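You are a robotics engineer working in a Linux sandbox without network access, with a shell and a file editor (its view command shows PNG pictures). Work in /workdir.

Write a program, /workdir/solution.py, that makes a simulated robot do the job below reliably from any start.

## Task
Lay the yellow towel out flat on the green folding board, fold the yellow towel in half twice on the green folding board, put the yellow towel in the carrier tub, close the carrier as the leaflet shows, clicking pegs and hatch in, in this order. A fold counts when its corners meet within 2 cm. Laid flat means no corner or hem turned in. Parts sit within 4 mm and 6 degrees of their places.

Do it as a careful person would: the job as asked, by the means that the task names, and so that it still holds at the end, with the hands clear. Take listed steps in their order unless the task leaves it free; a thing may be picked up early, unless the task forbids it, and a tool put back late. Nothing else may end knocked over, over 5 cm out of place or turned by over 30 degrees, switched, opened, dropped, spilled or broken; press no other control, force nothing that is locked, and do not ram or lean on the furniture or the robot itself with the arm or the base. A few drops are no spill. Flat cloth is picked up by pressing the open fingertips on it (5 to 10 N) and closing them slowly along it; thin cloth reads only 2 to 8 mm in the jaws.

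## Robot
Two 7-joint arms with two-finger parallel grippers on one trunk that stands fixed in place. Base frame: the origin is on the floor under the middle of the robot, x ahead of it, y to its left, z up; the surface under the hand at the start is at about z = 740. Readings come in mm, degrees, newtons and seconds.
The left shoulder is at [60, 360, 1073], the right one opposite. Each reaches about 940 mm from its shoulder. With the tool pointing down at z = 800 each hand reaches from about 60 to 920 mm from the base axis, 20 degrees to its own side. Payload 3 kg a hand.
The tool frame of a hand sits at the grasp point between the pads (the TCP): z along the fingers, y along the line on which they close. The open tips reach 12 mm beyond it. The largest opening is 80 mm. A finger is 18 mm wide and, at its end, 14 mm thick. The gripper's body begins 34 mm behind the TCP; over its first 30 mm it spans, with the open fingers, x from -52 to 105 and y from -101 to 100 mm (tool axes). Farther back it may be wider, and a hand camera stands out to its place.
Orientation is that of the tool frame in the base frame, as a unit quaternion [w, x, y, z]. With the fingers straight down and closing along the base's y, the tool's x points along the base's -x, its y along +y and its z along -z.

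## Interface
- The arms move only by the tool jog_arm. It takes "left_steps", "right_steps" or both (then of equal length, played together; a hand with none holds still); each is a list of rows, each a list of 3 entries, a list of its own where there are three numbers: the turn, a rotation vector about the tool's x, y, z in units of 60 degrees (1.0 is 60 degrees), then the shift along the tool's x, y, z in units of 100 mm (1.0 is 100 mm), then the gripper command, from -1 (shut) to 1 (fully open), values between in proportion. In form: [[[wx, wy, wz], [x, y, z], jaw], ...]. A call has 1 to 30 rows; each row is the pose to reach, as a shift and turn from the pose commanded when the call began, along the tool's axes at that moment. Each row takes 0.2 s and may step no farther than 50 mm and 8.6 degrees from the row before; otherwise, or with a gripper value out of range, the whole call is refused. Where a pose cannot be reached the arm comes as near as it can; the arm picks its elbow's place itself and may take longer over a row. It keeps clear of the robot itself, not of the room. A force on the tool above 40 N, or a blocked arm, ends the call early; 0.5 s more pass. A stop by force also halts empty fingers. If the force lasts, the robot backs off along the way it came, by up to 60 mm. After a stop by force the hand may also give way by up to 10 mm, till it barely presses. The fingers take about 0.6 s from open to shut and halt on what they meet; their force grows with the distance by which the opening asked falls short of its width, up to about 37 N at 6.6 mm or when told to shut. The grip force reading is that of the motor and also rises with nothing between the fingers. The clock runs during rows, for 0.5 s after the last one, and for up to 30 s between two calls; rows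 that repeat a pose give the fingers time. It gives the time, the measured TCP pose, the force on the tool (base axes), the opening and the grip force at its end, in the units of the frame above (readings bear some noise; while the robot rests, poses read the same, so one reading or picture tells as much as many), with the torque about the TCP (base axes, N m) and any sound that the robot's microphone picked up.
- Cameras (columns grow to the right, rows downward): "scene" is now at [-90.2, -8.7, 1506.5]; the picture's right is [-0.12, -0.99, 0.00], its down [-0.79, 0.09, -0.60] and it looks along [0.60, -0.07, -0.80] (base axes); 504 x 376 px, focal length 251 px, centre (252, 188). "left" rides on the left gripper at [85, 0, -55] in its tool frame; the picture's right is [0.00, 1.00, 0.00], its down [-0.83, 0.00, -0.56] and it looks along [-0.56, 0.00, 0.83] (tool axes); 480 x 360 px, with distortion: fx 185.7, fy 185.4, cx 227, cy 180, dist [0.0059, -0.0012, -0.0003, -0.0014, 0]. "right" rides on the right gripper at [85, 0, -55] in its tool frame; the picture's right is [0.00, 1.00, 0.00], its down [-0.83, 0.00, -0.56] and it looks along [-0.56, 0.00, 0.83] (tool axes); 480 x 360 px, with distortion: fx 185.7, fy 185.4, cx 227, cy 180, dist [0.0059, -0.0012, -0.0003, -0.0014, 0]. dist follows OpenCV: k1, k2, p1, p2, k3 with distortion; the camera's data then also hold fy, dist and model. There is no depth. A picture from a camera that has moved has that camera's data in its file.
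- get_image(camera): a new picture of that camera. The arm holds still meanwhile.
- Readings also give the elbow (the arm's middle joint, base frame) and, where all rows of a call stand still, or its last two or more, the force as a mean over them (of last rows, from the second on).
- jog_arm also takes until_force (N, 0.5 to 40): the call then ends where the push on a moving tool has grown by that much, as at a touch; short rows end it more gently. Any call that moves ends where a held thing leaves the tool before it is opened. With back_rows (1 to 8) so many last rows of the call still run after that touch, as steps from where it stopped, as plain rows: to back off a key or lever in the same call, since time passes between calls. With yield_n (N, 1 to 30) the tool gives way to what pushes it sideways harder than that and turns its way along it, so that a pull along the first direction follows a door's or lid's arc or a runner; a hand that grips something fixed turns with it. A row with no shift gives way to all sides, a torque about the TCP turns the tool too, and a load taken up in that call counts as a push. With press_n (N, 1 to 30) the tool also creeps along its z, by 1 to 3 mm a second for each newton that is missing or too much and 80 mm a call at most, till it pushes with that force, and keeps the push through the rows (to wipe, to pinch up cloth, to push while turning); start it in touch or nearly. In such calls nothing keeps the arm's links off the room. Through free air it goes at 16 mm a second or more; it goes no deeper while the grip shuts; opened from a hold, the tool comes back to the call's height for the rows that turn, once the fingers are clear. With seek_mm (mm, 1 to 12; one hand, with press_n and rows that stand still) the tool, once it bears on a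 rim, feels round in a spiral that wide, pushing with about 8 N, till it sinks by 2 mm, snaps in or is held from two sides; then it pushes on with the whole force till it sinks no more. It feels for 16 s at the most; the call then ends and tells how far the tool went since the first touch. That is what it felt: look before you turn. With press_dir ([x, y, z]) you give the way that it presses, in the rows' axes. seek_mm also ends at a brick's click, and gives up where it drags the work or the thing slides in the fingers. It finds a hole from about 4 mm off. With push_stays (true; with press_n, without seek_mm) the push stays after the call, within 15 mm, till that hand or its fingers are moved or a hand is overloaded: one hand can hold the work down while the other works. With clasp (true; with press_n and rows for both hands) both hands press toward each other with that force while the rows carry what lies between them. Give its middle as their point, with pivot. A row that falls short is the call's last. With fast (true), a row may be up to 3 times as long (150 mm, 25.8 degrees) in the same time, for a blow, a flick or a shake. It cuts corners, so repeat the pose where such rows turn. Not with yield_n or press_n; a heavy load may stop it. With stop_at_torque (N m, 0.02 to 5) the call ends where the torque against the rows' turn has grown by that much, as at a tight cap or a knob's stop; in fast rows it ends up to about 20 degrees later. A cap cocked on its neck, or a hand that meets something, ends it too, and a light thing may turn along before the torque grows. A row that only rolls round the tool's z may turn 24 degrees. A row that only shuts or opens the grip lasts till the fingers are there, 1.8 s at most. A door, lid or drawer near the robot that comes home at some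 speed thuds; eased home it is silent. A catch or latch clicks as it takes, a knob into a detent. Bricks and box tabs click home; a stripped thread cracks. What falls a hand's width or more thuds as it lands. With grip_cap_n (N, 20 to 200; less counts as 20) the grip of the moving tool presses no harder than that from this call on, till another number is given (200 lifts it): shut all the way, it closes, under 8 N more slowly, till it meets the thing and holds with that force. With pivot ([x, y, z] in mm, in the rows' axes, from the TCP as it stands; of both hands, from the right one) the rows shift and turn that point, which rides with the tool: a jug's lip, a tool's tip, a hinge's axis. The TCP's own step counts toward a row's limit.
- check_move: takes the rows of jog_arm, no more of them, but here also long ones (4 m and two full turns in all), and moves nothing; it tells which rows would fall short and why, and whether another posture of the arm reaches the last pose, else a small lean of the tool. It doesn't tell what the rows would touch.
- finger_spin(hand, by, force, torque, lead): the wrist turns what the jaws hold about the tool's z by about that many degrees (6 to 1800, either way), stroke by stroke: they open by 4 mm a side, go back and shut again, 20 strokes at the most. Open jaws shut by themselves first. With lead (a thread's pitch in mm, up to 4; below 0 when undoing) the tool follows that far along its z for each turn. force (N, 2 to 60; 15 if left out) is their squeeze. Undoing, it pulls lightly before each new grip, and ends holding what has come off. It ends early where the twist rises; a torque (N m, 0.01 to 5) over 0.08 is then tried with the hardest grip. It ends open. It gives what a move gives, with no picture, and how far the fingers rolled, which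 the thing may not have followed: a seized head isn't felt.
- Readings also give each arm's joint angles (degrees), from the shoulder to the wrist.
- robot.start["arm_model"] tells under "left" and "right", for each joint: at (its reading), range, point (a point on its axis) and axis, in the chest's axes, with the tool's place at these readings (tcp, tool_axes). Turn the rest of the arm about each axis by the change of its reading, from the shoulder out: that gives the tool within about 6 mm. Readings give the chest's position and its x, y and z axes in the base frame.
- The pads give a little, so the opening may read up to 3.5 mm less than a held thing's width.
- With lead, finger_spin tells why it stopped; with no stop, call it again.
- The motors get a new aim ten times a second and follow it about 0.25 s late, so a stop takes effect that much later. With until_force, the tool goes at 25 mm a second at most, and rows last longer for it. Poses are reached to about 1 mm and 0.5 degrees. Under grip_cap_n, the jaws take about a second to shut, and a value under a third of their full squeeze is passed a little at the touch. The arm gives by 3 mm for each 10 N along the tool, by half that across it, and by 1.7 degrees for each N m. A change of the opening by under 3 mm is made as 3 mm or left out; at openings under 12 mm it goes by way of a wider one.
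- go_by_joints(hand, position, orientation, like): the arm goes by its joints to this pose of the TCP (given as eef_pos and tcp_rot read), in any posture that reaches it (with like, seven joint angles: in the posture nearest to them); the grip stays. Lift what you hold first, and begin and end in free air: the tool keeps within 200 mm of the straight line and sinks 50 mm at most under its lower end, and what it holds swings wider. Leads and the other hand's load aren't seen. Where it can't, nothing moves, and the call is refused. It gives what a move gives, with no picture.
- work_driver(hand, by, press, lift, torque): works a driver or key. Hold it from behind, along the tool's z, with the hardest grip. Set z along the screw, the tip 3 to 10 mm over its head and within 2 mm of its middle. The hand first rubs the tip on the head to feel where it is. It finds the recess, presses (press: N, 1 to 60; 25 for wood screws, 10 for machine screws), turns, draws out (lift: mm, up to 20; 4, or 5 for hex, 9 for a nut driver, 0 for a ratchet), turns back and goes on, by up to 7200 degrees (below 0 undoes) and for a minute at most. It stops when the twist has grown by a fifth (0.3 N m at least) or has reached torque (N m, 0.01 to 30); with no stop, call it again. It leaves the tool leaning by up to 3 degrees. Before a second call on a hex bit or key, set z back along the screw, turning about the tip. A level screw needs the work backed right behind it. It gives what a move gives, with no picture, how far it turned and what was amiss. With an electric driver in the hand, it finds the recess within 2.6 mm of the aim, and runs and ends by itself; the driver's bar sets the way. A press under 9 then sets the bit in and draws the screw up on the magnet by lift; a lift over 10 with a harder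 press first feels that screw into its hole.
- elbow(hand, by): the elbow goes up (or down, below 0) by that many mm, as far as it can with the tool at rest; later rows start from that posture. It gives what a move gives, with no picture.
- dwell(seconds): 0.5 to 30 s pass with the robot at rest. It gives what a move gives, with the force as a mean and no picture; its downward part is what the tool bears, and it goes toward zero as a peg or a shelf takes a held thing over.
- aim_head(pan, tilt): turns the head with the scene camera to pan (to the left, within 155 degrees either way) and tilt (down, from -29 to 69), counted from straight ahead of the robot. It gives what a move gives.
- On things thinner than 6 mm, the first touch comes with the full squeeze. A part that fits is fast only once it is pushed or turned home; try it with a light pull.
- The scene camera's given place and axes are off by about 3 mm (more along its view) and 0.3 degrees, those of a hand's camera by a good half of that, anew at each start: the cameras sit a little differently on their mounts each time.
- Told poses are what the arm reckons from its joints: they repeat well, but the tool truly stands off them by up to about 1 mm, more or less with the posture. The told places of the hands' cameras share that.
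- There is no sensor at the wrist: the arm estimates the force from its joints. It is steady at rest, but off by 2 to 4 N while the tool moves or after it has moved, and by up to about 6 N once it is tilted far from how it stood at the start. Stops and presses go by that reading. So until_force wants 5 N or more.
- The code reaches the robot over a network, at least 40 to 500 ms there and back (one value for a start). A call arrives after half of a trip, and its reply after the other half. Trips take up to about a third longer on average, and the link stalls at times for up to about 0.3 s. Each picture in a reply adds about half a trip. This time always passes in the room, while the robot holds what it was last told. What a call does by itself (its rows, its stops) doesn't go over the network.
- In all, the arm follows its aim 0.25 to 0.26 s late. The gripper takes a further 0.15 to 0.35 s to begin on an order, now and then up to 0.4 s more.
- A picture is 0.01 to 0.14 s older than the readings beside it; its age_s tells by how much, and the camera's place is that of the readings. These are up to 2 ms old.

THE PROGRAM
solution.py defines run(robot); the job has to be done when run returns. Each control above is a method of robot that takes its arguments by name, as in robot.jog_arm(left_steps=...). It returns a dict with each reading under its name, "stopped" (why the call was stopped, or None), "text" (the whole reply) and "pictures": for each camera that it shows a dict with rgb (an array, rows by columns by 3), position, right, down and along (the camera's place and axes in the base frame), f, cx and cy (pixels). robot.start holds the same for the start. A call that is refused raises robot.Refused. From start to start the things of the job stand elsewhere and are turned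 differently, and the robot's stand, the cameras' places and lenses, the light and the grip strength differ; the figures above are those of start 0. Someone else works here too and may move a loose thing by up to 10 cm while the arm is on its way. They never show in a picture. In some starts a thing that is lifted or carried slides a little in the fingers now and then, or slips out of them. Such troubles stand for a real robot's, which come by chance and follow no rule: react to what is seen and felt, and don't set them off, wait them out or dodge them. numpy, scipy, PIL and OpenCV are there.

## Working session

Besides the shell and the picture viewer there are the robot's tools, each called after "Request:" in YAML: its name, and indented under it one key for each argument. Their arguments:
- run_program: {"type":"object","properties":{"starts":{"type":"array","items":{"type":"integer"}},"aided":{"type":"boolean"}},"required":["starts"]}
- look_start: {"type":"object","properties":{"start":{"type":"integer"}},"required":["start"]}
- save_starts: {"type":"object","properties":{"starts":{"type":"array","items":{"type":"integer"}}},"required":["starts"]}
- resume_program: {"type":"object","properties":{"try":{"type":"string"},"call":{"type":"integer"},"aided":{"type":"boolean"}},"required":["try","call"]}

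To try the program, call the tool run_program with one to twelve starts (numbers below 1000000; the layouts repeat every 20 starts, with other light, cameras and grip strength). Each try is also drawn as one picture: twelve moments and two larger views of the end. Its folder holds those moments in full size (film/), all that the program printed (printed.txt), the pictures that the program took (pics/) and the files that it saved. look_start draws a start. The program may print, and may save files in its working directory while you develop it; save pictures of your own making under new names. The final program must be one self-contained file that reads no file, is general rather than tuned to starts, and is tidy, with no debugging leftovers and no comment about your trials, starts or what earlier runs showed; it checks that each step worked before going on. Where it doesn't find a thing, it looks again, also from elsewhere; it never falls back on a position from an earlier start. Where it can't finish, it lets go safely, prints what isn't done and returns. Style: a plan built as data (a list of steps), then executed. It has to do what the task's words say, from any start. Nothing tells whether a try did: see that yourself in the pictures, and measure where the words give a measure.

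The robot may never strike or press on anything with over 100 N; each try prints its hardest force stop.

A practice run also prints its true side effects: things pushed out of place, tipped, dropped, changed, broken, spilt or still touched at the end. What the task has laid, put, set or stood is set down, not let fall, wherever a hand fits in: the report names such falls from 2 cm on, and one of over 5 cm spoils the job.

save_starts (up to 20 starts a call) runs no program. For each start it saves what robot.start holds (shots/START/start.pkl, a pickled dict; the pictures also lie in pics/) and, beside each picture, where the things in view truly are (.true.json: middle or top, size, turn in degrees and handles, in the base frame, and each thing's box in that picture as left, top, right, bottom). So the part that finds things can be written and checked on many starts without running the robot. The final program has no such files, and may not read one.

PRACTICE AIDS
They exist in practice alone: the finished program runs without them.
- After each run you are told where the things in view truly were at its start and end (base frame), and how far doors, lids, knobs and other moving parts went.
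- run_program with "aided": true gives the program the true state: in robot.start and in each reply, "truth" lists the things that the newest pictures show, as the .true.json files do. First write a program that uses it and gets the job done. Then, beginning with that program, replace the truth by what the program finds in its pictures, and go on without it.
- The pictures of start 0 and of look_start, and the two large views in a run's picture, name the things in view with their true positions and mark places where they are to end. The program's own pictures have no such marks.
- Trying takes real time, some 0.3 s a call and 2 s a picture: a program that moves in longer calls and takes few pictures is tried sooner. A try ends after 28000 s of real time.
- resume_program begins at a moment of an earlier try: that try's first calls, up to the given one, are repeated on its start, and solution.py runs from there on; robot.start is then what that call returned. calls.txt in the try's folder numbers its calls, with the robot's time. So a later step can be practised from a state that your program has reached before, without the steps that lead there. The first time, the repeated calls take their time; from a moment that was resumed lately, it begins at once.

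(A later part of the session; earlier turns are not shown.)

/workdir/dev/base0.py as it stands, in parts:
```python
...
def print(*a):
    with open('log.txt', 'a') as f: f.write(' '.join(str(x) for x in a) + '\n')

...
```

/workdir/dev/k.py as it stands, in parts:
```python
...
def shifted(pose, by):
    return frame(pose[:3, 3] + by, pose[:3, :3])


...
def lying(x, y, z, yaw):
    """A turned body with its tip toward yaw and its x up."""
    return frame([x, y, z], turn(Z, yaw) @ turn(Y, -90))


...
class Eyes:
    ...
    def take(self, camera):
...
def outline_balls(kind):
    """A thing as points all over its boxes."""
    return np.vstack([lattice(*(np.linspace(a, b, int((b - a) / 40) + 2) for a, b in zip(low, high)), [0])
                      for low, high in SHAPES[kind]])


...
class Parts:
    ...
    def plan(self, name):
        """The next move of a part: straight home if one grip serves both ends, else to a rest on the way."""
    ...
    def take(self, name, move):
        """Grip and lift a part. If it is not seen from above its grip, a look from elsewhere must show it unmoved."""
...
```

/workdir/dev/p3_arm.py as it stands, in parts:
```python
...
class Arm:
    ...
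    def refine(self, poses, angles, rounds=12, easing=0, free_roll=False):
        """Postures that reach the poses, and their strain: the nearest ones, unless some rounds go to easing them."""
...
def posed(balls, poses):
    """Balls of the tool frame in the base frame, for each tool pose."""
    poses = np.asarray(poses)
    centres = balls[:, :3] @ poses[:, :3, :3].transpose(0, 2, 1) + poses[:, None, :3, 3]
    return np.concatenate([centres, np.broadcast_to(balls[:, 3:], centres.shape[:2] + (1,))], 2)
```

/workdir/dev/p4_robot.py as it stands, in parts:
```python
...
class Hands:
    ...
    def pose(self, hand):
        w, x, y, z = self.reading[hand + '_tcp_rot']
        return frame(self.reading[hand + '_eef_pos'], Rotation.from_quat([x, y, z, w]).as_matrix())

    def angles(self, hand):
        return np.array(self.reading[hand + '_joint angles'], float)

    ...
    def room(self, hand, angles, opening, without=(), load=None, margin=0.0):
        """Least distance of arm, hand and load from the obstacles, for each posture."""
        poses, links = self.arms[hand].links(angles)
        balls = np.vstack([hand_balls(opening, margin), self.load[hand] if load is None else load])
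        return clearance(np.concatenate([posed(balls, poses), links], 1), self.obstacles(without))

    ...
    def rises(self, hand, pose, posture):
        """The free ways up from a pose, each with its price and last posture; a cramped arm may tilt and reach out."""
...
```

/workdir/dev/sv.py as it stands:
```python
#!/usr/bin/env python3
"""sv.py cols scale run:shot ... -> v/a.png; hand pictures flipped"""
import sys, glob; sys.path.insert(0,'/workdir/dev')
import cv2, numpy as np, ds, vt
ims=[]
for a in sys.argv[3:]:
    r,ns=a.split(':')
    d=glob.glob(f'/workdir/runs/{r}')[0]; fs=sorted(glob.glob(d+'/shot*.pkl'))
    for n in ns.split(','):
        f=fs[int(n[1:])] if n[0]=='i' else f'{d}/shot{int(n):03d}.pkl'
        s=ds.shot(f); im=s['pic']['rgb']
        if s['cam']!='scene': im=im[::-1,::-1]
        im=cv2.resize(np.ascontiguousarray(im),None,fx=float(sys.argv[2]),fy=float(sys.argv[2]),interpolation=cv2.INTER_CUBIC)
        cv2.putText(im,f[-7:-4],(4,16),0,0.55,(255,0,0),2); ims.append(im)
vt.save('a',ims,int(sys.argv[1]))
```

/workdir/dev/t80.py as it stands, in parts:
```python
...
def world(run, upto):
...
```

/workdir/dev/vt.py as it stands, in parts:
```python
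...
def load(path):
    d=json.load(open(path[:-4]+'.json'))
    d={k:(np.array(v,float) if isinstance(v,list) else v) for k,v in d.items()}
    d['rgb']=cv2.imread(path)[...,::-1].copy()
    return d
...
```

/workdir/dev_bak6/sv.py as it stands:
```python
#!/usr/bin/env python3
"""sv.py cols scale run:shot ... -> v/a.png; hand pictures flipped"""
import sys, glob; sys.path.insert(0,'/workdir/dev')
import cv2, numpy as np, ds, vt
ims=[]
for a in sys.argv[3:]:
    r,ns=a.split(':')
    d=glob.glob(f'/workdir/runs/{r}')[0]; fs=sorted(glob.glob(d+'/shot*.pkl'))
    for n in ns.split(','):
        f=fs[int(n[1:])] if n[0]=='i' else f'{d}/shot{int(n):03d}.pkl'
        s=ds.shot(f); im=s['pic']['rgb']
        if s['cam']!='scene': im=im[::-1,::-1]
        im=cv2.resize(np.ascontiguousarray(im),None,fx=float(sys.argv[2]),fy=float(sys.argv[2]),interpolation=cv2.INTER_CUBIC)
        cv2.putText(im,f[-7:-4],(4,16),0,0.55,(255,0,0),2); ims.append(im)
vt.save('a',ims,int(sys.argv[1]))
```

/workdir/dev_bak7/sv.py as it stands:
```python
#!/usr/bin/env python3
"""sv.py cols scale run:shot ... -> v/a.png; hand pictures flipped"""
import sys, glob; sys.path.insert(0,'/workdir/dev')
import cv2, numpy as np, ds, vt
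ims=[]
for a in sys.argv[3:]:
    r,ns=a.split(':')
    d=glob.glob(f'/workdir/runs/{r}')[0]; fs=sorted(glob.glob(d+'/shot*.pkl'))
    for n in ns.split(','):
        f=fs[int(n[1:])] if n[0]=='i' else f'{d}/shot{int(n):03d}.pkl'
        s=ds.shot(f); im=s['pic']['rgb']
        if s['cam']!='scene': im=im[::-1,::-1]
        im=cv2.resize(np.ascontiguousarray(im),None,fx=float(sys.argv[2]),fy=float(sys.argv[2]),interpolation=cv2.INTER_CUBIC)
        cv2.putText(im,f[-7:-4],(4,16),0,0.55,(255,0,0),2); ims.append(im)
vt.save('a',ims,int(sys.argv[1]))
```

```bash
cd /workdir; python3 dev/sv.py 3 1 062_start157:228,232,245,248,251,272; cat dev/t33.py; cd dev; python3 t33.py 062_start157 peg 220 300 | cut -c1-200
```

```text
import sys, glob; sys.path.insert(0,'/workdir/dev')
import numpy as np, ds
run, names = sys.argv[1], sys.argv[2].split(',')
lo, hi = (int(sys.argv[3]), int(sys.argv[4])) if len(sys.argv) > 3 else (0, 9999)
for f in sorted(glob.glob(f'/workdir/runs/{run}/shot*.pkl')):
    n = int(f[-7:-4])
    if not lo <= n <= hi: continue
    s = ds.shot(f); out = []
    for t in s['truth'] or []:
        if any(k in t['name'] for k in names) and ('centre' in t or 'top' in t):
            out.append(f"{t['name'].split()[-1]} {np.round(t.get('centre', t.get('top')), 1).tolist()} {t.get('yaw', t.get('turn'))}")
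    h = s['cam'] if s['cam'] != 'scene' else 'left'
    print(n, s['cam'][0], s['reading'][h + '_eef_pos'], s['reading'][h + '_opening'], '|', '; '.join(out))
223 l [486.2, 327.8, 1002.5] 80.0 | peg [619.0, -55.0, 750.0] 20.0; peg [628.0, 2.0, 750.0] -57.0; block [635.0, 213.0, 751.0] -90.0
225 l [487.3, 328.0, 1002.8] 80.0 | peg [619.0, -55.0, 750.0] 20.0; peg [628.0, 2.0, 750.0] -57.0; block [635.0, 213.0, 751.0] -90.0
228 l [623.9, -59.6, 844.5] 80.0 | peg [619.0, -55.0, 750.0] 20.0; peg [628.0, 2.0, 750.0] -57.0; block [635.0, 213.0, 751.0] -90.0
232 l [611.3, -57.4, 819.6] 80.0 | peg [619.0, -55.0, 750.0] 20.0; peg [628.0, 2.0, 750.0] -57.0; block [635.0, 213.0, 751.0] -90.0
245 l [559.7, 407.3, 970.3] 79.6 | peg [546.0, 398.0, 876.0] 180.0; peg [628.0, 2.0, 750.0] -57.0; block [635.0, 213.0, 751.0] -90.0
248 l [545.2, 456.6, 910.8] 79.6 | peg [546.0, 398.0, 876.0] 180.0; peg [628.0, 2.0, 750.0] -57.0; block [635.0, 213.0, 751.0] -90.0
251 l [557.4, 407.8, 970.3] 79.6 | peg [546.0, 398.0, 876.0] 180.0; peg [628.0, 2.0, 750.0] -57.0; block [635.0, 213.0, 751.0] -90.0
268 l [296.8, 328.5, 856.4] 18.6 | peg [313.0, 328.0, 847.0] 153.0; peg [628.0, 2.0, 750.0] -57.0; block [635.0, 213.0, 751.0] -90.0
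272 l [305.1, 328.5, 856.5] 18.8 | peg [320.0, 328.0, 862.0] 24.0; peg [628.0, 2.0, 750.0] -57.0; block [635.0, 213.0, 751.0] -90.0
290 l [496.4, 329.8, 1002.0] 80.0 | peg [304.0, 332.0, 819.0] 17.0; peg [628.0, 2.0, 750.0] -57.0; block [635.0, 213.0, 751.0] -90.0
295 r [322.8, 329.9, 904.3] 80.0 | peg [304.0, 332.0, 819.0] 17.0; peg [628.0, 2.0, 750.0] -57.0; block [635.0, 213.0, 751.0] -90.0
```

View /workdir/v/a.png

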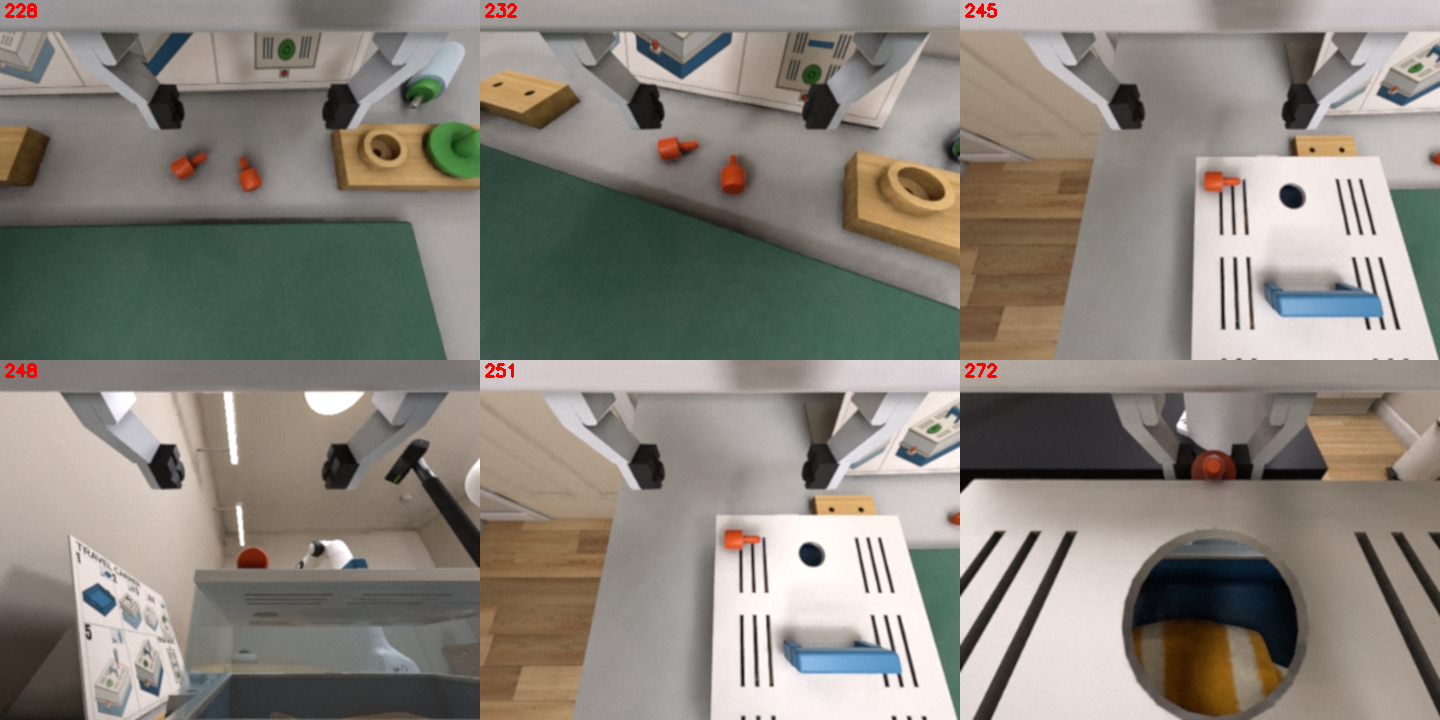

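```bash
cd /workdir/dev; cat p5_find.py
```

```text
# ---------------------------------------------------------------- finding the rigid things

def upright(pose, z, yaw=None):
    return level(pose[0, 3], pose[1, 3], z, heading(pose[:, 0]) if yaw is None else yaw)


def best_fit(fits, least):
    """The pose that fits best, if it fits well enough."""
    pose, score = max(fits, key=lambda fit: fit[1], default=(None, 0))
    LASTSCORE[0] = score
    return pose if score >= least else None
LASTSCORE=[0]


def fit_closely(picture, layer, edges, guess, reaches, wall=0.0):
    """Fit on the guess's level; a hand camera then gets to set the height too, as its own is a little off."""
    pose, agree = fit_edges(picture, layer, edges, guess, reaches, wall=wall)
    if picture.hand is not None and agree > 0.2:
        closer, better = fit_edges(picture, layer, edges, pose, reaches[-1:] * 2, (0, 1, 2, 5), wall)
        if abs(closer[2, 3] - pose[2, 3]) < 10:
            return closer, better
    return pose, agree


def find_board(picture, known=()):
    green = picture.colour('green').clip(0.2, 0.8)
    mask = cv2.dilate(((green > 0.5) | (picture.colour('yellow') > 0.6)).astype(np.uint8), np.ones((3, 3))) > 0
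    guesses = [*known, *(upright(patch, TABLE, wrap(heading(patch[:, 0]) + 90, 180))
                         for patch in picture.patches(mask, BOARD_TOP, (380, 600), (270, 450)))]
    edges = rectangle(150, 205, 16, 10, corner=10)
    return best_fit([fit_closely(picture, green, edges, guess, reaches, 16)
                     for guess in guesses for reaches in ((40, 14, 6), (14, 6))], 0.5)


def find_tub(picture, known=()):
    patches = picture.patches(picture.colour('blue') > 0.5, TABLE + 40, (200, 450), (160, 330))
    guesses = [*known, *(upright(patch, TABLE) for patch in patches)]
    edges = rectangle(128, 98, 62, 6, corner=8)
    edges = edges[np.abs(edges[:, 1]) > 24]
    return best_fit([fit_closely(picture, picture.mix(-1, 0, 1), edges, guess, reaches, 62)
                     for guess in guesses for reaches in ((40, 14, 5), (14, 5))], 0.5)


def find_cover(picture, known=()):
    """From the blue handle, then the two round holes, then the slots; those suffice once the holes are filled."""
    holes = np.vstack([circle(85, 13.25, PLATE, 18, -1), circle(-80, 24, PLATE, 30, -1)])
    slots = np.vstack([rectangle(28, 2, PLATE, 14, (x, side * y), outward=-1)
                       for x in (-75, 0, 75) for side in (-1, 1) for y in (48, 60, 72)])
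    handle = rectangle(7, 35, 110, 4, corner=2)
    guesses, fits = list(known), []
    for z in {TABLE, known[0][2, 3]} if known else COVER_LEVELS:
        for patch in picture.patches(picture.colour('blue') > 0.5, z + 100, (55, 130), (8, 70)):
            guess = upright(patch, z, heading(patch[:, 0]) + 90)
            guesses.append(fit_edges(picture, picture.mix(-1, 0, 1), handle, guess, (10, 5), wall=9)[0])
    for guess in guesses:
        for end in (guess, guess @ level(0, 0, 0, 180)):
            pose, agree = fit_edges(picture, picture.light, holes, end, (14, 6))
            if picture.hand is not None and agree > 0.3:
                pose, agree = fit_closely(picture, picture.light, np.vstack([holes, slots]), pose, (3.5, 2.5))
            fits.append((pose, agree))
        if known and picture.hand is not None and span(guess[:3, 3], known[0][:3, 3]) < 20:
            same_end = guess @ level(0, 0, 0, 180 * (guess[:, 0] @ known[0][:, 0] < 0))
            fits.append(fit_closely(picture, picture.light, np.vstack([holes, slots]), same_end, (5, 3.5, 2.5)))
    doubts = [pose[:, 0] @ known[0][:, 0] < 0 if known else pose[2, 3] > TABLE + 8 for pose, _ in fits]
    return best_fit([(pose, agree - 0.15 * doubt) for (pose, agree), doubt in zip(fits, doubts)], 0.6)


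def find_leaflet(picture, known=()):
    """The sheet's frame, from the tub drawn for its first step and then from its outline."""
    width, height = SHEET
    edges = rectangle(height / 2, width / 2, 0, 12, middle=(height / 2, 0), corner=10)
    drawn = np.array([height / 2 + 45, 145, 0])
    lean = turn(Y, SHEET_LEAN - 90)
    patches = picture.patches(picture.colour('blue') > 0.6, TABLE + (lean @ drawn)[2], (55, 130), (40, 100))
    guesses = [*known, *(frame(patch[:3, 3] - lean @ drawn, lean) for patch in patches)]
    return best_fit([fit_edges(picture, picture.light, edges, guess, (25, 12, 8)) for guess in guesses], 0.5)


def find_block(picture, kind, known=()):
    _, (half_x, half_y, top) = SHAPES[kind][0]
    wood = picture.colour('wood')
    wood = np.where(wood < 1.9, wood, 0).clip(0, 0.8)
    if kind == 'bottle-block':
        wood = np.maximum(wood, picture.colour('lime').clip(0, 0.8))
    solid = cv2.morphologyEx((wood > 0.5).astype(np.uint8), cv2.MORPH_OPEN, np.ones((3, 3))) > 0
    patches = picture.patches(solid, TABLE + top / 2, (2 * half_x - 15, 2 * half_x + 22), (2 * half_y - 10, 105))
    edges = rectangle(half_x, half_y, top, 6, corner=3)
    fits = [fit_edges(picture, wood, edges, guess, (12, 6), wall=top)
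            for guess in [*known, *(upright(patch, TABLE) for patch in patches)]]
    return best_fit([(pose, agree * np.isfinite(picture.sample(wood, carry(pose, edges[None, :, :3]))).mean())
                     for pose, agree in fits], 0.6)


def part_masks(picture, kind):
    """Where a small part of that kind surely is, and from 0 to 1 how much of each pixel shows one."""
    if kind == 'peg':
        red = picture.colour('red') * (picture.chroma @ [1, 0.85] > 0)
        return (red > 0.42) & (picture.mix(1, -1, 0) > 32), np.clip((red - 0.1) / 0.75, 0, 1)
    green = np.clip((picture.colour('lime') - 0.2) / 0.55, 0, 1)
    if kind == 'hatch':
        return green > 0.6, green
    tint = cv2.GaussianBlur(picture.chroma, (0, 0), 0.6)
    pale = tint[..., 1] - tint[..., 0]
    pale -= np.median(pale[np.abs(pale) < 0.1])
    pale *= (pale < 0.55) & (tint[..., 1] > -0.04)
    both = np.maximum(np.clip((pale - 0.04) / 0.08, 0, 1), green).astype(np.float32)
    return pale > 0.1, cv2.morphologyEx(both, cv2.MORPH_CLOSE, np.ones((3, 3)))


def lying(x, y, z, yaw):
    """A turned body with its tip toward yaw and its x up."""
    return frame([x, y, z], turn(Z, yaw) @ turn(Y, -90))


def wrong_end(picture, pose):
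    """From 0 to 1, how far a lying bottle lacks green at its cap, unless its body hides that, or has it at its base."""
    ends = [lattice([0, 6, 12], [-6, 0, 6], along) for along in ([-35, -38, -41], [22, 25, 28])]
    cap, base = np.clip(np.nan_to_num(picture.sample(picture.colour('lime'), carry(pose, ends))).mean(1) / 0.4, 0, 1)
    from_base = unit(picture.position - pose[:3, 3]) @ pose[:3, 2]
    return max((1 - cap) * np.clip((0.6 - from_base) / 0.3, 0, 1), base - cap)


def fit_part(picture, mask, kind, guess, turns=(0,)):
    """Fit a lying or standing part on the level of the guess."""
    x, y, z = guess[:3, 3]
    if abs(guess[2, 2]) > 0.7:
        profile = PROFILES[kind][-2:] if kind == 'bottle' else PROFILES[kind]
        return fit_shape(picture, mask, profile, lambda at: frame([*at, z], guess[:3, :3]), [(x, y)], (4, 4))
    guesses = [(x, y, heading(-guess[:, 2]) + by) for by in turns]
    profile = PROFILES[kind][2:] if kind == 'bottle' else PROFILES[kind]
    pose, overlap = fit_shape(picture, mask, profile, lambda at: lying(at[0], at[1], z, at[2]), guesses, (4, 4, 15))
    return pose, overlap - (0.2 * wrong_end(picture, pose) if kind == 'bottle' else 0)


def stances(kind, floor):
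    """The ways in which a part can rest on a thing, as poses above its top."""
    if kind == 'hatch':
        return [frame([0, 0, 19.5])]
    if floor == kind + '-block':
        return [frame([0, 0, 8.5 if kind == 'peg' else 42])]
    return [lying(0, 0, RADII[kind], 0)] + [frame([0, 0, 8.5], turn(X, 180))] * (kind == 'peg')


class Eyes:
    """The cameras, and the places of the things as they show them."""

    def __init__(self, robot, hands):
        self.robot, self.hands, self.things = robot, hands, hands.things
        self.white = {}
        self.mounts = {hand: [] for hand in HANDS}

    def take(self, camera):
        raw = self.robot.get_image(camera=camera)['pictures'][camera]
        held = (self.hands.pose(camera), self.hands.opening(camera)) if camera in HANDS else ()
        picture = Picture(raw, self.white.get(camera), *held)
        self.white[camera] = picture.white
        if held:
            mount = picture.place_by_pads() if picture.opening > OPEN - 1 else None
            if mount is not None:
                self.mounts[camera].append(mount)
            picture.mask_hand()
            if self.mounts[camera]:
                picture.position += picture.hand[:3, :3] @ (np.median(self.mounts[camera], 0) - CAMERA_AT)
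        return picture

    def overviews(self, head):
        """Pictures of the whole table: from the head, then from the hands at more and more places."""
        if head:
            for hand in HANDS:
                self.hands.park(hand)
            yield self.take('scene')
        for x, y, yaw in ((480, 230, 0), (620, 400, -30), (620, 60, 0), (420, 450, 0)):
            for hand in self.hands.free():
                rotation = tool(yaw * SIDE[hand], 20 - CAMERA_LEAN)
                self.hands.travel(hand, frame([x, y * SIDE[hand], 1120] - rotation @ CAMERA_AT, rotation), opening=OPEN)
                yield self.take(hand)

    def tops(self):
        """The heights of the level tops on which something may rest."""
        return {'table': TABLE, **{name: pose[2, 3] + SHAPES[name][0][1][2] for name, pose in self.things.items()
                                   if name in ('board', 'cover', *BLOCKS)}}

    def floor(self, point):
        """The name of the highest top at a place."""
        over = [(z, name) for name, z in self.tops().items() if name == 'table'
                or (np.abs(carry(np.linalg.inv(self.things[name]), point)[:2]) < SHAPES[name][0][1][:2]).all()]
        return max(over)[1]

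    def in_sight(self, picture, point, without):
        sight = point + np.outer(np.arange(15, 300, 8), unit(picture.position - point))
        return clearance(np.hstack([sight, np.zeros((len(sight), 1))])[None], self.hands.obstacles(without))[0] > -4

    def find_part(self, picture, name, known):
        kind = kind_of(name)
        core, mask = part_masks(picture, kind)
        fits = [fit_part(picture, mask, kind, pose) for pose in known]
        sizes = {'peg': ((9, 55), (6, 42)), 'hatch': ((45, 90), (35, 75)), 'bottle': ((32, 135), (25, 70))}[kind]
        for floor, z in self.tops().items():
            for stance in stances(kind, floor):
                for patch in picture.patches(core, z + stance[2, 3], *sizes):
                    if self.floor(patch[:3, 3]) == floor and self.in_sight(picture, patch[:3, 3], [name]):
                        for end in (0, 180)[:1 + (abs(stance[2, 2]) < 0.7)]:
                            guess = patch @ frame([0, 0, 0], turn(Z, end) @ stance[:3, :3])
                            fits.append(fit_part(picture, mask, kind, guess, range(-75, 90, 25)))
        others = [pose for other, pose in self.things.items() if other != name and kind_of(other) == kind]
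        fits = [(pose, overlap - 0.1 * (pose[2, 2] < -0.7) - 0.1 * any(span(pose[:3, 3], old[:3, 3]) > 40 for old in known))
                for pose, overlap in fits if all(span(pose[:3, 3], other[:3, 3]) > 18 for other in others)]
        return best_fit(fits, 0.45 if picture.hand is None else 0.55)

    def find(self, picture, name):
        """Note a thing's place if the picture shows it."""
        known = [self.things[name]] if name in self.things else []
        seen = picture.seen
        if name != 'leaflet' and 'leaflet' in self.things:
            sheet = lattice(np.linspace(22, 300, 20), np.linspace(-205, 205, 30), [0])
            picture.seen = seen & ~picture.cover_up(carry(self.things['leaflet'], sheet), 0)
        if kind_of(name) in PROFILES:
            pose = self.find_part(picture, name, known)
        elif name == 'cover':
            pose = find_cover(picture, known)
        elif name in BLOCKS:
            pose = find_block(picture, name, known)
        else:
            pose = {'board': find_board, 'tub': find_tub, 'leaflet': find_leaflet}[name](picture, known)
        picture.seen = seen
        if pose is not None and name in LARGE:
            rest = min(COVER_LEVELS if name == 'cover' else [TABLE], key=lambda z: abs(z - pose[2, 3]))
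            pose = upright(pose, rest) if abs(rest - pose[2, 3]) < 4 or name != 'cover' else pose
        if pose is not None:
            self.things[name] = pose
            if name == 'cover' and pose[2, 3] == TABLE + SEAT:
                self.things['tub'] = upright(pose, TABLE, wrap(heading(pose[:, 0]), 180))
        return pose is not None

    def survey(self, names, head=True, least=1, beside=()):
        """Look over the table, in at least so many pictures, till these things have been seen; gives those missing.

        The things beside them are noted where they happen to be in view.
        """
        missing = set(names)
        for count, picture in enumerate(self.overviews(head), 1):
            for name in (*beside, *names):
                again = name in beside or count <= least and name not in ('board', 'tub')
                if (again or name in missing) and self.find(picture, name):
                    missing.discard(name)
            if not missing and count >= least:
                break
        return missing

    def take_stock(self):
        """The small parts that are not seen now are searched for again when their turn comes."""
        missing = self.survey(['leaflet', *LARGE, *BLOCKS, *list(HOMES)[1:]], least=3) & set(LARGE)
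        if missing:
            raise Trouble(f"not to be seen: {', '.join(sorted(missing))}")

    def shift_of(self, name):
        """How a large thing has been moved since it was looked at, as far as the head can tell."""
        before = self.things[name]
        if not self.find(self.take('scene'), name) or span(self.things[name][:3, 3], before[:3, 3]) < 32:
            self.things[name] = before
        return self.things[name] @ np.linalg.inv(before)

    def look(self, name, hands=None):
        """Look at a thing from close by, searching for it first if it is not where it was."""
        distance, height = {'board': (330, 16), 'tub': (230, 62), 'cover': (230, PLATE)}.get(name, (180, 0))
        for attempt in range(4):
            if name in self.things:
                before = self.things[name][:3, 3]
                hand, pose, angles = self.hands.viewpoint(before + height * Z, distance, hands or self.hands.free(),
                                                          slant=0 if height else 17, without=[name])
                self.hands.travel(hand, pose, angles, opening=OPEN)
                if self.find(self.take(hand), name):
                    if span(self.things[name][:3, 3], before) < 45:
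                        return self.things[name]
                    continue
            if self.survey([name], head=attempt == 0, beside=BLOCKS * (name not in LARGE)):
                break
        raise Trouble(f'the {name} cannot be made out')
```

```bash
cd /workdir; python3 dev/sv.py 3 1 062_start157:268,272,290,295,302,309; cd dev; python3 t33.py 062_start157 cover 200 330 | cut -c1-200; grep -n 'heard\|sound' ../runs/062_start157/log.txt | head
```

```text
204 r [437.5, -380.6, 950.2] 80.0 | cover [398.0, -380.0, 795.0] -91.0; peg [619.0, -55.0, 750.0] 20.0; peg [628.0, 2.0, 750.0] -57.0
207 l [486.7, 328.7, 938.8] 79.6 | cover [398.0, -380.0, 795.0] -91.0; peg [619.0, -55.0, 750.0] 20.0; peg [628.0, 2.0, 750.0] -57.0
209 l [398.1, -379.8, 907.5] 79.6 | cover [398.0, -380.0, 795.0] -91.0; peg [619.0, -55.0, 750.0] 20.0; peg [628.0, 2.0, 750.0] -57.0
223 l [486.2, 327.8, 1002.5] 80.0 | cover [448.0, 327.0, 848.0] -90.0; peg [619.0, -55.0, 750.0] 20.0; peg [628.0, 2.0, 750.0] -57.0
225 l [487.3, 328.0, 1002.8] 80.0 | cover [448.0, 327.0, 848.0] -90.0; peg [619.0, -55.0, 750.0] 20.0; peg [628.0, 2.0, 750.0] -57.0
228 l [623.9, -59.6, 844.5] 80.0 | cover [448.0, 327.0, 848.0] -90.0; peg [619.0, -55.0, 750.0] 20.0; peg [628.0, 2.0, 750.0] -57.0
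232 l [611.3, -57.4, 819.6] 80.0 | cover [448.0, 327.0, 848.0] -90.0; peg [619.0, -55.0, 750.0] 20.0; peg [628.0, 2.0, 750.0] -57.0
245 l [559.7, 407.3, 970.3] 79.6 | cover [448.0, 327.0, 848.0] -90.0; peg [546.0, 398.0, 876.0] 180.0; peg [628.0, 2.0, 750.0] -57.0
248 l [545.2, 456.6, 910.8] 79.6 | cover [448.0, 327.0, 848.0] -90.0; peg [546.0, 398.0, 876.0] 180.0; peg [628.0, 2.0, 750.0] -57.0
251 l [557.4, 407.8, 970.3] 79.6 | cover [448.0, 327.0, 848.0] -90.0; peg [546.0, 398.0, 876.0] 180.0; peg [628.0, 2.0, 750.0] -57.0
268 l [296.8, 328.5, 856.4] 18.6 | cover [456.0, 328.0, 848.0] -90.0; peg [313.0, 328.0, 847.0] 153.0; peg [628.0, 2.0, 750.0] -57.0
272 l [305.1, 328.5, 856.5] 18.8 | cover [457.0, 329.0, 848.0] -90.0; peg [320.0, 328.0, 862.0] 24.0; peg [628.0, 2.0, 750.0] -57.0
290 l [496.4, 329.8, 1002.0] 80.0 | cover [457.0, 328.0, 848.0] -90.0; peg [304.0, 332.0, 819.0] 17.0; peg [628.0, 2.0, 750.0] -57.0
295 r [322.8, 329.9, 904.3] 80.0 | cover [457.0, 328.0, 848.0] -90.0; peg [304.0, 332.0, 819.0] 17.0; peg [628.0, 2.0, 750.0] -57.0
302 l [299.4, 331.2, 881.9] 80.0 | cover [457.0, 328.0, 848.0] -90.0; peg [304.0, 332.0, 819.0] 17.0
309 l [316.1, 332.5, 904.1] 80.0 | cover [457.0, 328.0, 848.0] -90.0; peg [304.0, 332.0, 819.0] 17.0
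324 l [305.1, 328.8, 856.5] 18.6 | cover [457.0, 328.0, 848.0] -90.0; peg [310.0, 329.0, 859.0] 17.0
```

View /workdir/v/a.png

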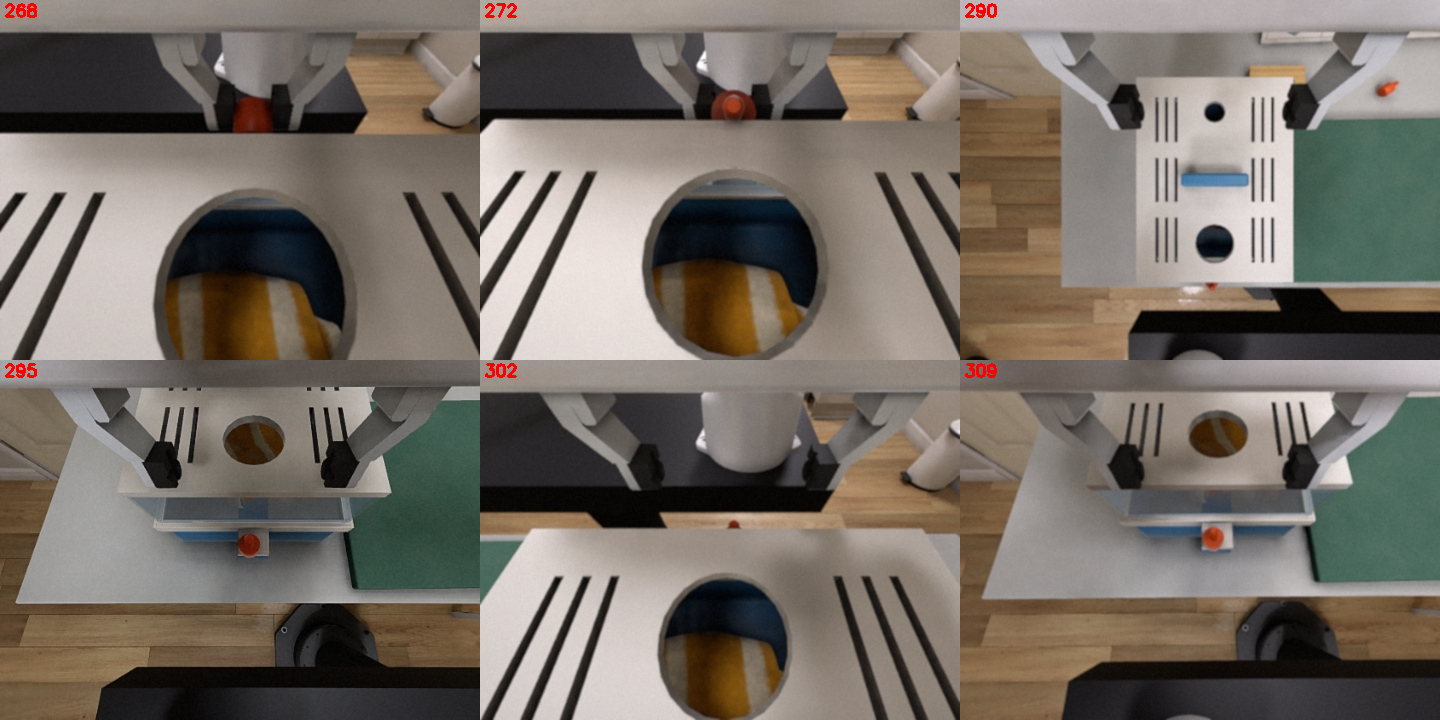

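```bash
cd /workdir/dev; cat p3_arm.py; cat > t88.py <<'EOF'
from t80 import *
H,E,P,T=world('062_start157',251)
print({k:v[:3,3].round() for k,v in H.things.items()})
H.things['peg near']=lying(546,407,876,-90)
m=P.plan('peg near'); print(m.take.angles.round(), m.put.angles.round(), m.grip.pose.round(2))
h=m.hand; H.load[h]=posed(outline_balls('peg'), [np.linalg.inv(m.grip.pose)])[0]; del H.things['peg near']; H.grip[h]=0
g=shifted(m.put.pose,40*Z); b=H.arms[h].refine(g[None],m.put.angles[None])[0][0]
print(g.round(2), b.round(), H.room(h,b[None],0))
for pr,w,x in H.rises(h,g,b):
    print(round(pr), w[-1][:3,3].round(), x.round(), 'tips', [ (p@np.linalg.inv(m.grip.pose)@[0,0,-26.5,1])[[0,2]].round().astype(int).tolist() for p in w])
EOF
python3 t88.py 2>&1 | tail -40
```

```text
# ---------------------------------------------------------------- arms and obstacles

class Arm:
    """Kinematics of one arm, for many postures at once."""

    def __init__(self, model, chest):
        self.zero = np.array(model['at'], float)
        self.low, self.high = np.array(model['range'], float).T
        self.low[3], self.high[3] = ELBOW_RANGE
        self.points = carry(chest, model['point'])
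        self.axes = unit(model['axis']) @ chest[:3, :3].T
        axes = Rotation.from_matrix(np.array(model['tool_axes'], float).T).as_matrix()
        self.tool = chest @ frame(model['tcp'], axes)

    def forward(self, angles):
        """Tool poses, and a point and the axis of each joint."""
        moved = np.tile(np.eye(4), (len(angles), 1, 1))
        points, axes = [], []
        for point, axis, angle in zip(self.points, self.axes, np.radians(angles - self.zero).T):
            points.append(moved[:, :3, :3] @ point + moved[:, :3, 3])
            axes.append(moved[:, :3, :3] @ axis)
            skew = np.cross(np.eye(3), axis)
            joint = np.tile(np.eye(4), (len(angles), 1, 1))
            joint[:, :3, :3] += (np.sin(angle)[:, None, None] * skew
                                 + (1 - np.cos(angle))[:, None, None] * (skew @ skew))
            joint[:, :3, 3] = point - joint[:, :3, :3] @ point
            moved = moved @ joint
        return moved @ self.tool, np.stack(points, 1), np.stack(axes, 1)

    def strain(self, angles):
        """How awkward postures are, and the slope of that."""
        under = np.clip(1 - (angles - self.low) / JOINT_ROOM, 0, None)
        over = np.clip(1 - (self.high - angles) / JOINT_ROOM, 0, None)
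        twist = np.array([0, 0, 0.4, 0, 0.2, 0, 0]) / 90 ** 2
        cost = (2 * under ** 2 + 2 * over ** 2 + twist * angles ** 2).sum(1)
        return cost, 4 * (over - under) / JOINT_ROOM + 2 * twist * angles

    def refine(self, poses, angles, rounds=12, easing=0, free_roll=False):
        """Postures that reach the poses, and their strain: the nearest ones, unless some rounds go to easing them."""
        low, high = self.low + 1, self.high - 1
        if free_roll:
            low[6], high[6] = -np.inf, np.inf
        for count in range(rounds):
            reached, points, axes = self.forward(angles)
            swing = poses[:, :3, :3] @ reached[:, :3, :3].transpose(0, 2, 1)
            error = np.hstack([(poses[:, :3, 3] - reached[:, :3, 3]) / 200, rotation_vectors(swing)])
            levers = np.cross(axes, reached[:, None, :3, 3] - points) / 200
            jacobian = np.concatenate([levers, axes], 2).transpose(0, 2, 1)
            ease = np.clip(-2.0 * self.strain(angles)[1], -0.15, 0.15) * (count < easing)
            rest = error[..., None] - jacobian @ ease[..., None]
            gram = jacobian @ jacobian.transpose(0, 2, 1) + 0.004 * np.eye(6)
            step = ease + (jacobian.transpose(0, 2, 1) @ np.linalg.solve(gram, rest))[..., 0]
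            step /= np.maximum(1, np.abs(step).max(1, keepdims=True) / 0.6)
            angles = np.clip(angles + np.degrees(step), low, high)
        apart = np.linalg.norm(points[:, 4] - self.points[1] * [1, -1, 1], axis=1) - OTHER_SHOULDER_ROOM
        nimble = np.linalg.svd(jacobian * np.repeat([0.2, 1], 3)[:, None], compute_uv=False)[:, -1]
        cost = self.strain(angles)[0] + np.clip(1 - apart / 25, 0, 1) ** 2 + (NEAR_SINGULAR / (nimble + 1e-9)) ** 2
        return angles, np.where((np.linalg.norm(error, axis=1) < 0.004) & (apart > 0), cost, np.inf)

    def postures(self, poses):
        """From each of the usual postures in turn, one that reaches each pose, and its strain."""
        out = poses[:, :3, 3] - self.points[0]
        facing = np.degrees(np.arctan2(out[:, 1], out[:, 0])) * np.sign(self.axes[0, 2])
        seeds = np.concatenate([np.array(seed, float) + np.outer(facing, np.eye(7)[0]) for seed in POSTURES])
        targets = np.concatenate([poses] * len(POSTURES))
        angles, _ = self.refine(targets, seeds, 8, free_roll=True)
        middle = (self.low[6] + self.high[6]) / 2
        angles[:, 6] = middle + wrap(angles[:, 6] - middle)
        return self.refine(targets, angles, 20, easing=17)

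    def solve(self, poses):
        """The easiest posture for each pose, and its strain (infinite out of reach)."""
        return easiest(*self.postures(np.asarray(poses)))

    def links(self, angles):
        """Tool poses, and balls (x, y, z, radius) that hold the forearm and the wrist."""
        poses, points, _ = self.forward(angles)
        shares = np.linspace(0, 1, 6)[None, :, None]
        centres = points[:, 3, None] * (1 - shares) + points[:, 4, None] * shares
        return poses, np.concatenate([centres, np.full((len(angles), 6, 1), 68.0)], 2)


def easiest(angles, costs):
    """Of the postures found for each pose, the one that costs least."""
    costs = costs.reshape(len(POSTURES), -1)
    return angles.reshape(*costs.shape, 7)[costs.argmin(0), np.arange(costs.shape[1])], costs.min(0)


def hand_balls(opening, margin=0.0):
    """The hand as balls (x, y, z, radius) in the tool frame; the fingertips get no margin."""
    half = opening / 2
    tips = [lattice([-8, 8], side * (half + np.array([1, 13])), [0, 11], [1]) for side in (-1, 1)]
    parts = [lattice([-11, 11], side * (half + np.array([out - 10, out])), [z], [1])
             for side in (-1, 1) for out, z in ((21, -12), (29, -24))]
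    parts += [lattice([-14, 14], np.linspace(-92, 92, 15), [-40], [6]),
              lattice([-14, 14], np.linspace(-96, 96, 9), [-56], [8]),
              lattice([-22, 22], np.linspace(-90, 90, 7), [-80, -100], [11]),
              lattice([-49, -31], [-12, 12], [-48, -63, -78], [4]),
              lattice([0], [0], [-125, -160, -200], [50]),
              lattice([0], [0], [-240], [55])]
    parts += [lattice([x], [-11, 11], [z], [3]) for x, z in ((93, -50), (76, -62), (108, -68), (92, -80), (52, -82))]
    return np.vstack([np.vstack(tips), np.vstack(parts) + [0, 0, 0, margin]])


def box(pose, low, high):
    """An obstacle from two corners in a thing's frame: the way into its axes, and its half sizes."""
    low, high = np.array(low, float), np.array(high, float)
    return np.linalg.inv(pose @ frame((low + high) / 2)), (high - low) / 2


def clearance(balls, boxes):
    """Least distance from each set of balls to the boxes."""
    least = np.full(len(balls), np.inf)
    centres = balls[..., :3].reshape(-1, 3).T
    for inward, half in boxes:
        beyond = np.abs(inward[:3, :3] @ centres + inward[:3, 3:]) - half[:, None]
        distance = np.sqrt((np.maximum(beyond, 0) ** 2).sum(0)) + np.minimum(beyond.max(0), 0)
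        least = np.minimum(least, (distance.reshape(balls.shape[:2]) - balls[..., 3]).min(1))
    return least


def posed(balls, poses):
    """Balls of the tool frame in the base frame, for each tool pose."""
    poses = np.asarray(poses)
    centres = balls[:, :3] @ poses[:, :3, :3].transpose(0, 2, 1) + poses[:, None, :3, 3]
    return np.concatenate([centres, np.broadcast_to(balls[:, 3:], centres.shape[:2] + (1,))], 2)


{'leaflet': array([726.,  29., 740.]), 'peg-block': array([635., 211., 740.]), 'bottle-block': array([ 635., -219.,  740.]), 'board': array([418.,   2., 740.]), 'hatch': array([ 635., -248.,  782.]), 'bottle': array([ 740., -270.,  757.]), 'cover': array([448., 327., 793.]), 'tub': array([448., 327., 740.])}
PLAN peg near direct 7.2 best 7.2 left home take z [  0 -10  -1] 1.9 put z [  1   0 -10] 5.3 w 20.0 40.0
[ -43.   37.   11.  110.   55.  101. -150.] [ -84.  -14.   80.  159. -144.  -25.  -36.] [[-1.    0.   -0.05  5.  ]
 [ 0.    1.    0.    0.  ]
 [ 0.05  0.   -1.    6.95]
 [ 0.    0.    0.    1.  ]]
[[ 1.0000e+00 -0.0000e+00  5.0000e-02  2.9700e+02]
 [-0.0000e+00 -1.0000e+00 -0.0000e+00  3.2700e+02]
 [ 5.0000e-02  0.0000e+00 -1.0000e+00  8.5695e+02]
 [ 0.0000e+00  0.0000e+00  0.0000e+00  1.0000e+00]] [ -88.  -13.   84.  159. -144.  -23.  -36.] [8.]
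172 [297. 327. 857.] [ -88.  -13.   84.  159. -144.  -23.  -36.] tips [[302, 824]]
189 [297. 327. 874.] [ -76.  -15.   73.  159. -146.  -27.  -34.] tips [[302, 824], [302, 840]]
142 [297. 327. 891.] [ -69.  -18.   66.  158. -146.  -31.  -34.] tips [[302, 824], [302, 858]]
243 [297. 327. 874.] [ -64.  -14.   60.  161. -146.  -23.  -35.] tips [[302, 824], [304, 841]]
193 [297. 327. 891.] [ -51.  -18.   45.  164. -142.  -24.  -41.] tips [[302, 824], [306, 858]]
203 [314. 325. 908.] [ -48.  -21.   41.  163. -139.  -26.  -43.] tips [[302, 824], [306, 858], [325, 876]]
220 [331. 322. 925.] [ -45.  -23.   37.  162. -137.  -27.  -45.] tips [[302, 824], [306, 858], [343, 894]]
237 [348. 320. 942.] [ -43.  -25.   34.  161. -135.  -27.  -47.] tips [[302, 824], [306, 858], [343, 894], [362, 911]]
254 [364. 318. 959.] [ -41.  -26.   32.  159. -133.  -27.  -48.] tips [[302, 824], [306, 858], [343, 894], [381, 929]]
271 [381. 315. 976.] [ -39.  -27.   30.  158. -131.  -27.  -50.] tips [[302, 824], [306, 858], [343, 894], [381, 929], [399, 947]]
288 [398. 313. 993.] [ -37.  -27.   27.  157. -129.  -26.  -51.] tips [[302, 824], [306, 858], [343, 894], [381, 929], [418, 965]]
305 [ 415.  311. 1010.] [ -35.  -27.   25.  155. -127.  -25.  -53.] tips [[302, 824], [306, 858], [343, 894], [381, 929], [418, 965], [436, 984]]
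322 [ 432.  308. 1027.] [ -33.  -27.   23.  154. -125.  -24.  -55.] tips [[302, 824], [306, 858], [343, 894], [381, 929], [418, 965], [454, 1002]]
339 [ 449.  306. 1044.] [ -30.  -27.   20.  153. -122.  -23.  -58.] tips [[302, 824], [306, 858], [343, 894], [381, 929], [418, 965], [454, 1002], [473, 1020]]
356 [ 465.  303. 1061.] [ -26.  -26.   16.  151. -119.  -21.  -61.] tips [[302, 824], [306, 858], [343, 894], [381, 929], [418, 965], [454, 1002], [491, 1039]]
373 [ 482.  301. 1078.] [ -21.  -25.   11.  150. -114.  -18.  -66.] tips [[302, 824], [306, 858], [343, 894], [381, 929], [418, 965], [454, 1002], [491, 1039], [509, 1057]]
390 [ 499.  299. 1095.] [ -12.  -24.    3.  150. -109.  -14.  -72.] tips [[302, 824], [306, 858], [343, 894], [381, 929], [418, 965], [454, 1002], [491, 1039], [527, 1076]]
```

```bash
cd /workdir; for r in runs/06[12]_*; do echo "$r $(grep -B4 -m1 'LINE peg near' $r/log.txt | grep -v picture | tail -3 | cut -c1-120 | sed 's/ F \[[^]]*\] op [0-9.]* g [0-9]*//' | tr '\n' '|')"; done
```

```text
runs/061_start123 #236 t486 go_ r [346.7,226.7,961.1] J [62,22,6,108,-29,46,-93]  |#237 t487 jog r [345.8,227.1,858.6] J [64,32,2,108,-34,36,-87]  |LINE peg near [0.8,-0.5,0.] 0.0 92.8|
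runs/061_start124 #207 t452 go_ r [395.2,279.,961.] J [61,33,6,90,-28,52,-98]  |#208 t453 jog r [395.2,279.1,859.4] J [62,42,4,91,-32,42,-92]  |LINE peg near [2.3,0.1,0.] 0.1 94.0|
runs/061_start125 #255 t553 go_ l [442.6,424.8,1097.5] J [-134,63,131,154,-53,63,-151]  |#256 t557 jog l [442.4,425.5,858.4] J [-84,4,68,169,-15,-9,-182]  |LINE peg near [2.7,2.1,0.] 0.0 96.2|
runs/061_start126 #253 t602 go_ r [395.7,229.8,977.8] J [59,24,5,102,-27,48,-99]  |#254 t604 jog r [396.5,230.,859.1] J [60,35,3,103,-33,37,-92]  |LINE peg near [1.7,-0.8,-0.] 0.0 95.2|
runs/061_start128 #248 t520 go_ l [359.9,445.7,959.9] J [-149,28,150,162,128,-25,46]  |#249 t521 jog l [294.9,426.1,856.8] J [-108,12,101,159,147,-20,24]  |LINE peg near [0.9,-0.8,0.] 0.1 72.3|
runs/061_start129 #232 t493 go_ r [293.8,278.,908.] J [20,59,69,94,-65,71,-76]  |#233 t494 jog r [294.,277.3,858.] J [22,62,64,94,-68,67,-75]  |LINE peg near [1.,0.3,0.] 0.0 78.0|
runs/061_start130 #278 t597 go_ r [340.6,284.1,910.] J [29,49,53,92,-65,65,-74]  |#279 t598 jog r [340.5,284.7,858.9] J [32,53,49,91,-68,62,-72]  |LINE peg near [-0.9,0.4,0.] 0.1 87.7|
runs/061_start133 #249 t564 go_ l [398.3,313.1,993.1] J [-37,-27,27,156,-130,-26,-50]  |#250 t566 jog l [297.,328.4,856.5] J [-89,-9,89,157,-155,-22,-23]  |LINE peg near [5.3,1.1,-0.] 0.1 81.4|
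runs/061_start136 #242 t561 go_ r [348.4,226.2,961.3] J [62,22,5,108,-28,46,-94]  |#243 t563 jog r [348.3,226.,858.9] J [63,32,3,108,-35,36,-86]  |LINE peg near [1.3,0.,0.] 0.1 90.1|
runs/061_start138 #247 t548 go_ l [413.4,378.5,959.7] J [-134,18,146,153,133,-22,52]  |#248 t550 jog l [345.1,375.5,857.5] J [-68,12,75,152,147,-22,36]  |LINE peg near [-0.1,1.3,-0.] 0.1 75.9|
runs/061_start139 #249 t481 go_ r [396.4,279.8,909.7] J [62,37,4,91,-29,47,-96]  |#250 t482 jog r [395.7,279.2,859.9] J [62,42,4,91,-31,42,-94]  |LINE peg near [0.8,-1.2,0.] 0.0 95.1|
runs/061_start152 
runs/062_start123 #221 t463 go_ r [347.1,226.3,961.1] J [63,22,5,108,-29,46,-93]  |#222 t464 jog r [347.,226.2,858.7] J [63,32,3,108,-35,37,-86]  |LINE peg near [0.6,0.,0.] 0.0 94.0|
runs/062_start124 #247 t521 go_ r [395.2,279.5,960.8] J [61,33,5,90,-27,52,-98]  |#248 t523 jog r [396.2,278.4,859.4] J [62,42,4,91,-32,42,-93]  |LINE peg near [2.1,0.7,0.] 0.1 94.0|
runs/062_start133 #242 t556 go_ l [380.,314.8,975.9] J [-38,-27,29,158,-132,-27,-49]  |#243 t559 jog l [296.9,327.7,857.1] J [-87,-11,86,158,-150,-22,-28]  |LINE peg near [0.2,0.,0.] 0.0 82.4|
runs/062_start138 #257 t555 go_ l [345.7,375.,942.8] J [-140,26,155,164,133,-24,56]  |#258 t557 jog l [345.8,375.1,857.2] J [-67,11,73,152,148,-22,35]  |LINE peg near [-0.1,1.1,0.] 0.1 72.7|
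runs/062_start140 #285 t574 go_ l [396.9,311.1,992.8] J [-36,-27,27,157,-130,-26,-50]  |#286 t578 jog l [295.4,326.3,856.7] J [-88,-10,87,158,-151,-22,-28]  |LINE peg near [0.6,0.5,0.] 0.1 76.1|
runs/062_start141 #223 t440 go_ r [398.1,278.1,909.9] J [62,37,4,91,-28,46,-96]  |#224 t441 jog r [397.1,276.6,859.4] J [62,42,3,92,-31,42,-93]  |LINE peg near [0.,-0.6,0.] 0.2 94.0|
runs/062_start146 #254 t506 go_ r [395.6,229.3,978.1] J [57,24,8,102,-29,48,-98]  |#255 t507 jog r [394.3,229.8,858.9] J [60,35,3,103,-34,37,-92]  |LINE peg near [2.1,-1.,0.] 0.0 95.2|
runs/062_start147 #264 t640 go_ l [396.4,426.8,943.4] J [-112,13,107,142,158,-32,11]  |#265 t641 jog l [397.4,427.9,858.5] J [-68,15,65,146,141,-20,32]  |LINE peg near [0.9,0.,0.] 0.2 83.6|
runs/062_start149 #223 t533 go_ r [295.8,279.3,943.5] J [21,56,70,94,-67,74,-74]  |#224 t535 jog r [296.5,279.7,857.9] J [23,61,64,94,-73,68,-71]  |LINE peg near [0.8,-0.4,0.] 0.0 85.3|
runs/062_start152 #263 t566 go_ l [443.8,378.8,943.5] J [-126,44,110,163,-75,36,-133]  |#264 t568 jog l [445.7,378.8,858.8] J [-135,-5,119,164,-57,-11,-138]  |LINE peg near [0.9,-0.3,0.] 0.0 94.0|
runs/062_start155 #269 t530 go_ r [295.3,227.7,960.4] J [33,26,43,110,-47,54,-78]  |#270 t531 jog r [295.,227.3,858.7] J [38,36,36,110,-57,48,-70]  |LINE peg near [1.6,0.3,0.] 0.1 90.1|
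runs/062_start157 #266 t527 go_ l [380.6,316.2,976.1] J [-39,-26,29,158,-132,-27,-48]  |#267 t531 jog l [296.8,328.5,856.4] J [-88,-10,87,158,-151,-22,-28]  |LINE peg near [9.,0.9,0.] 0.1 78.6|
```

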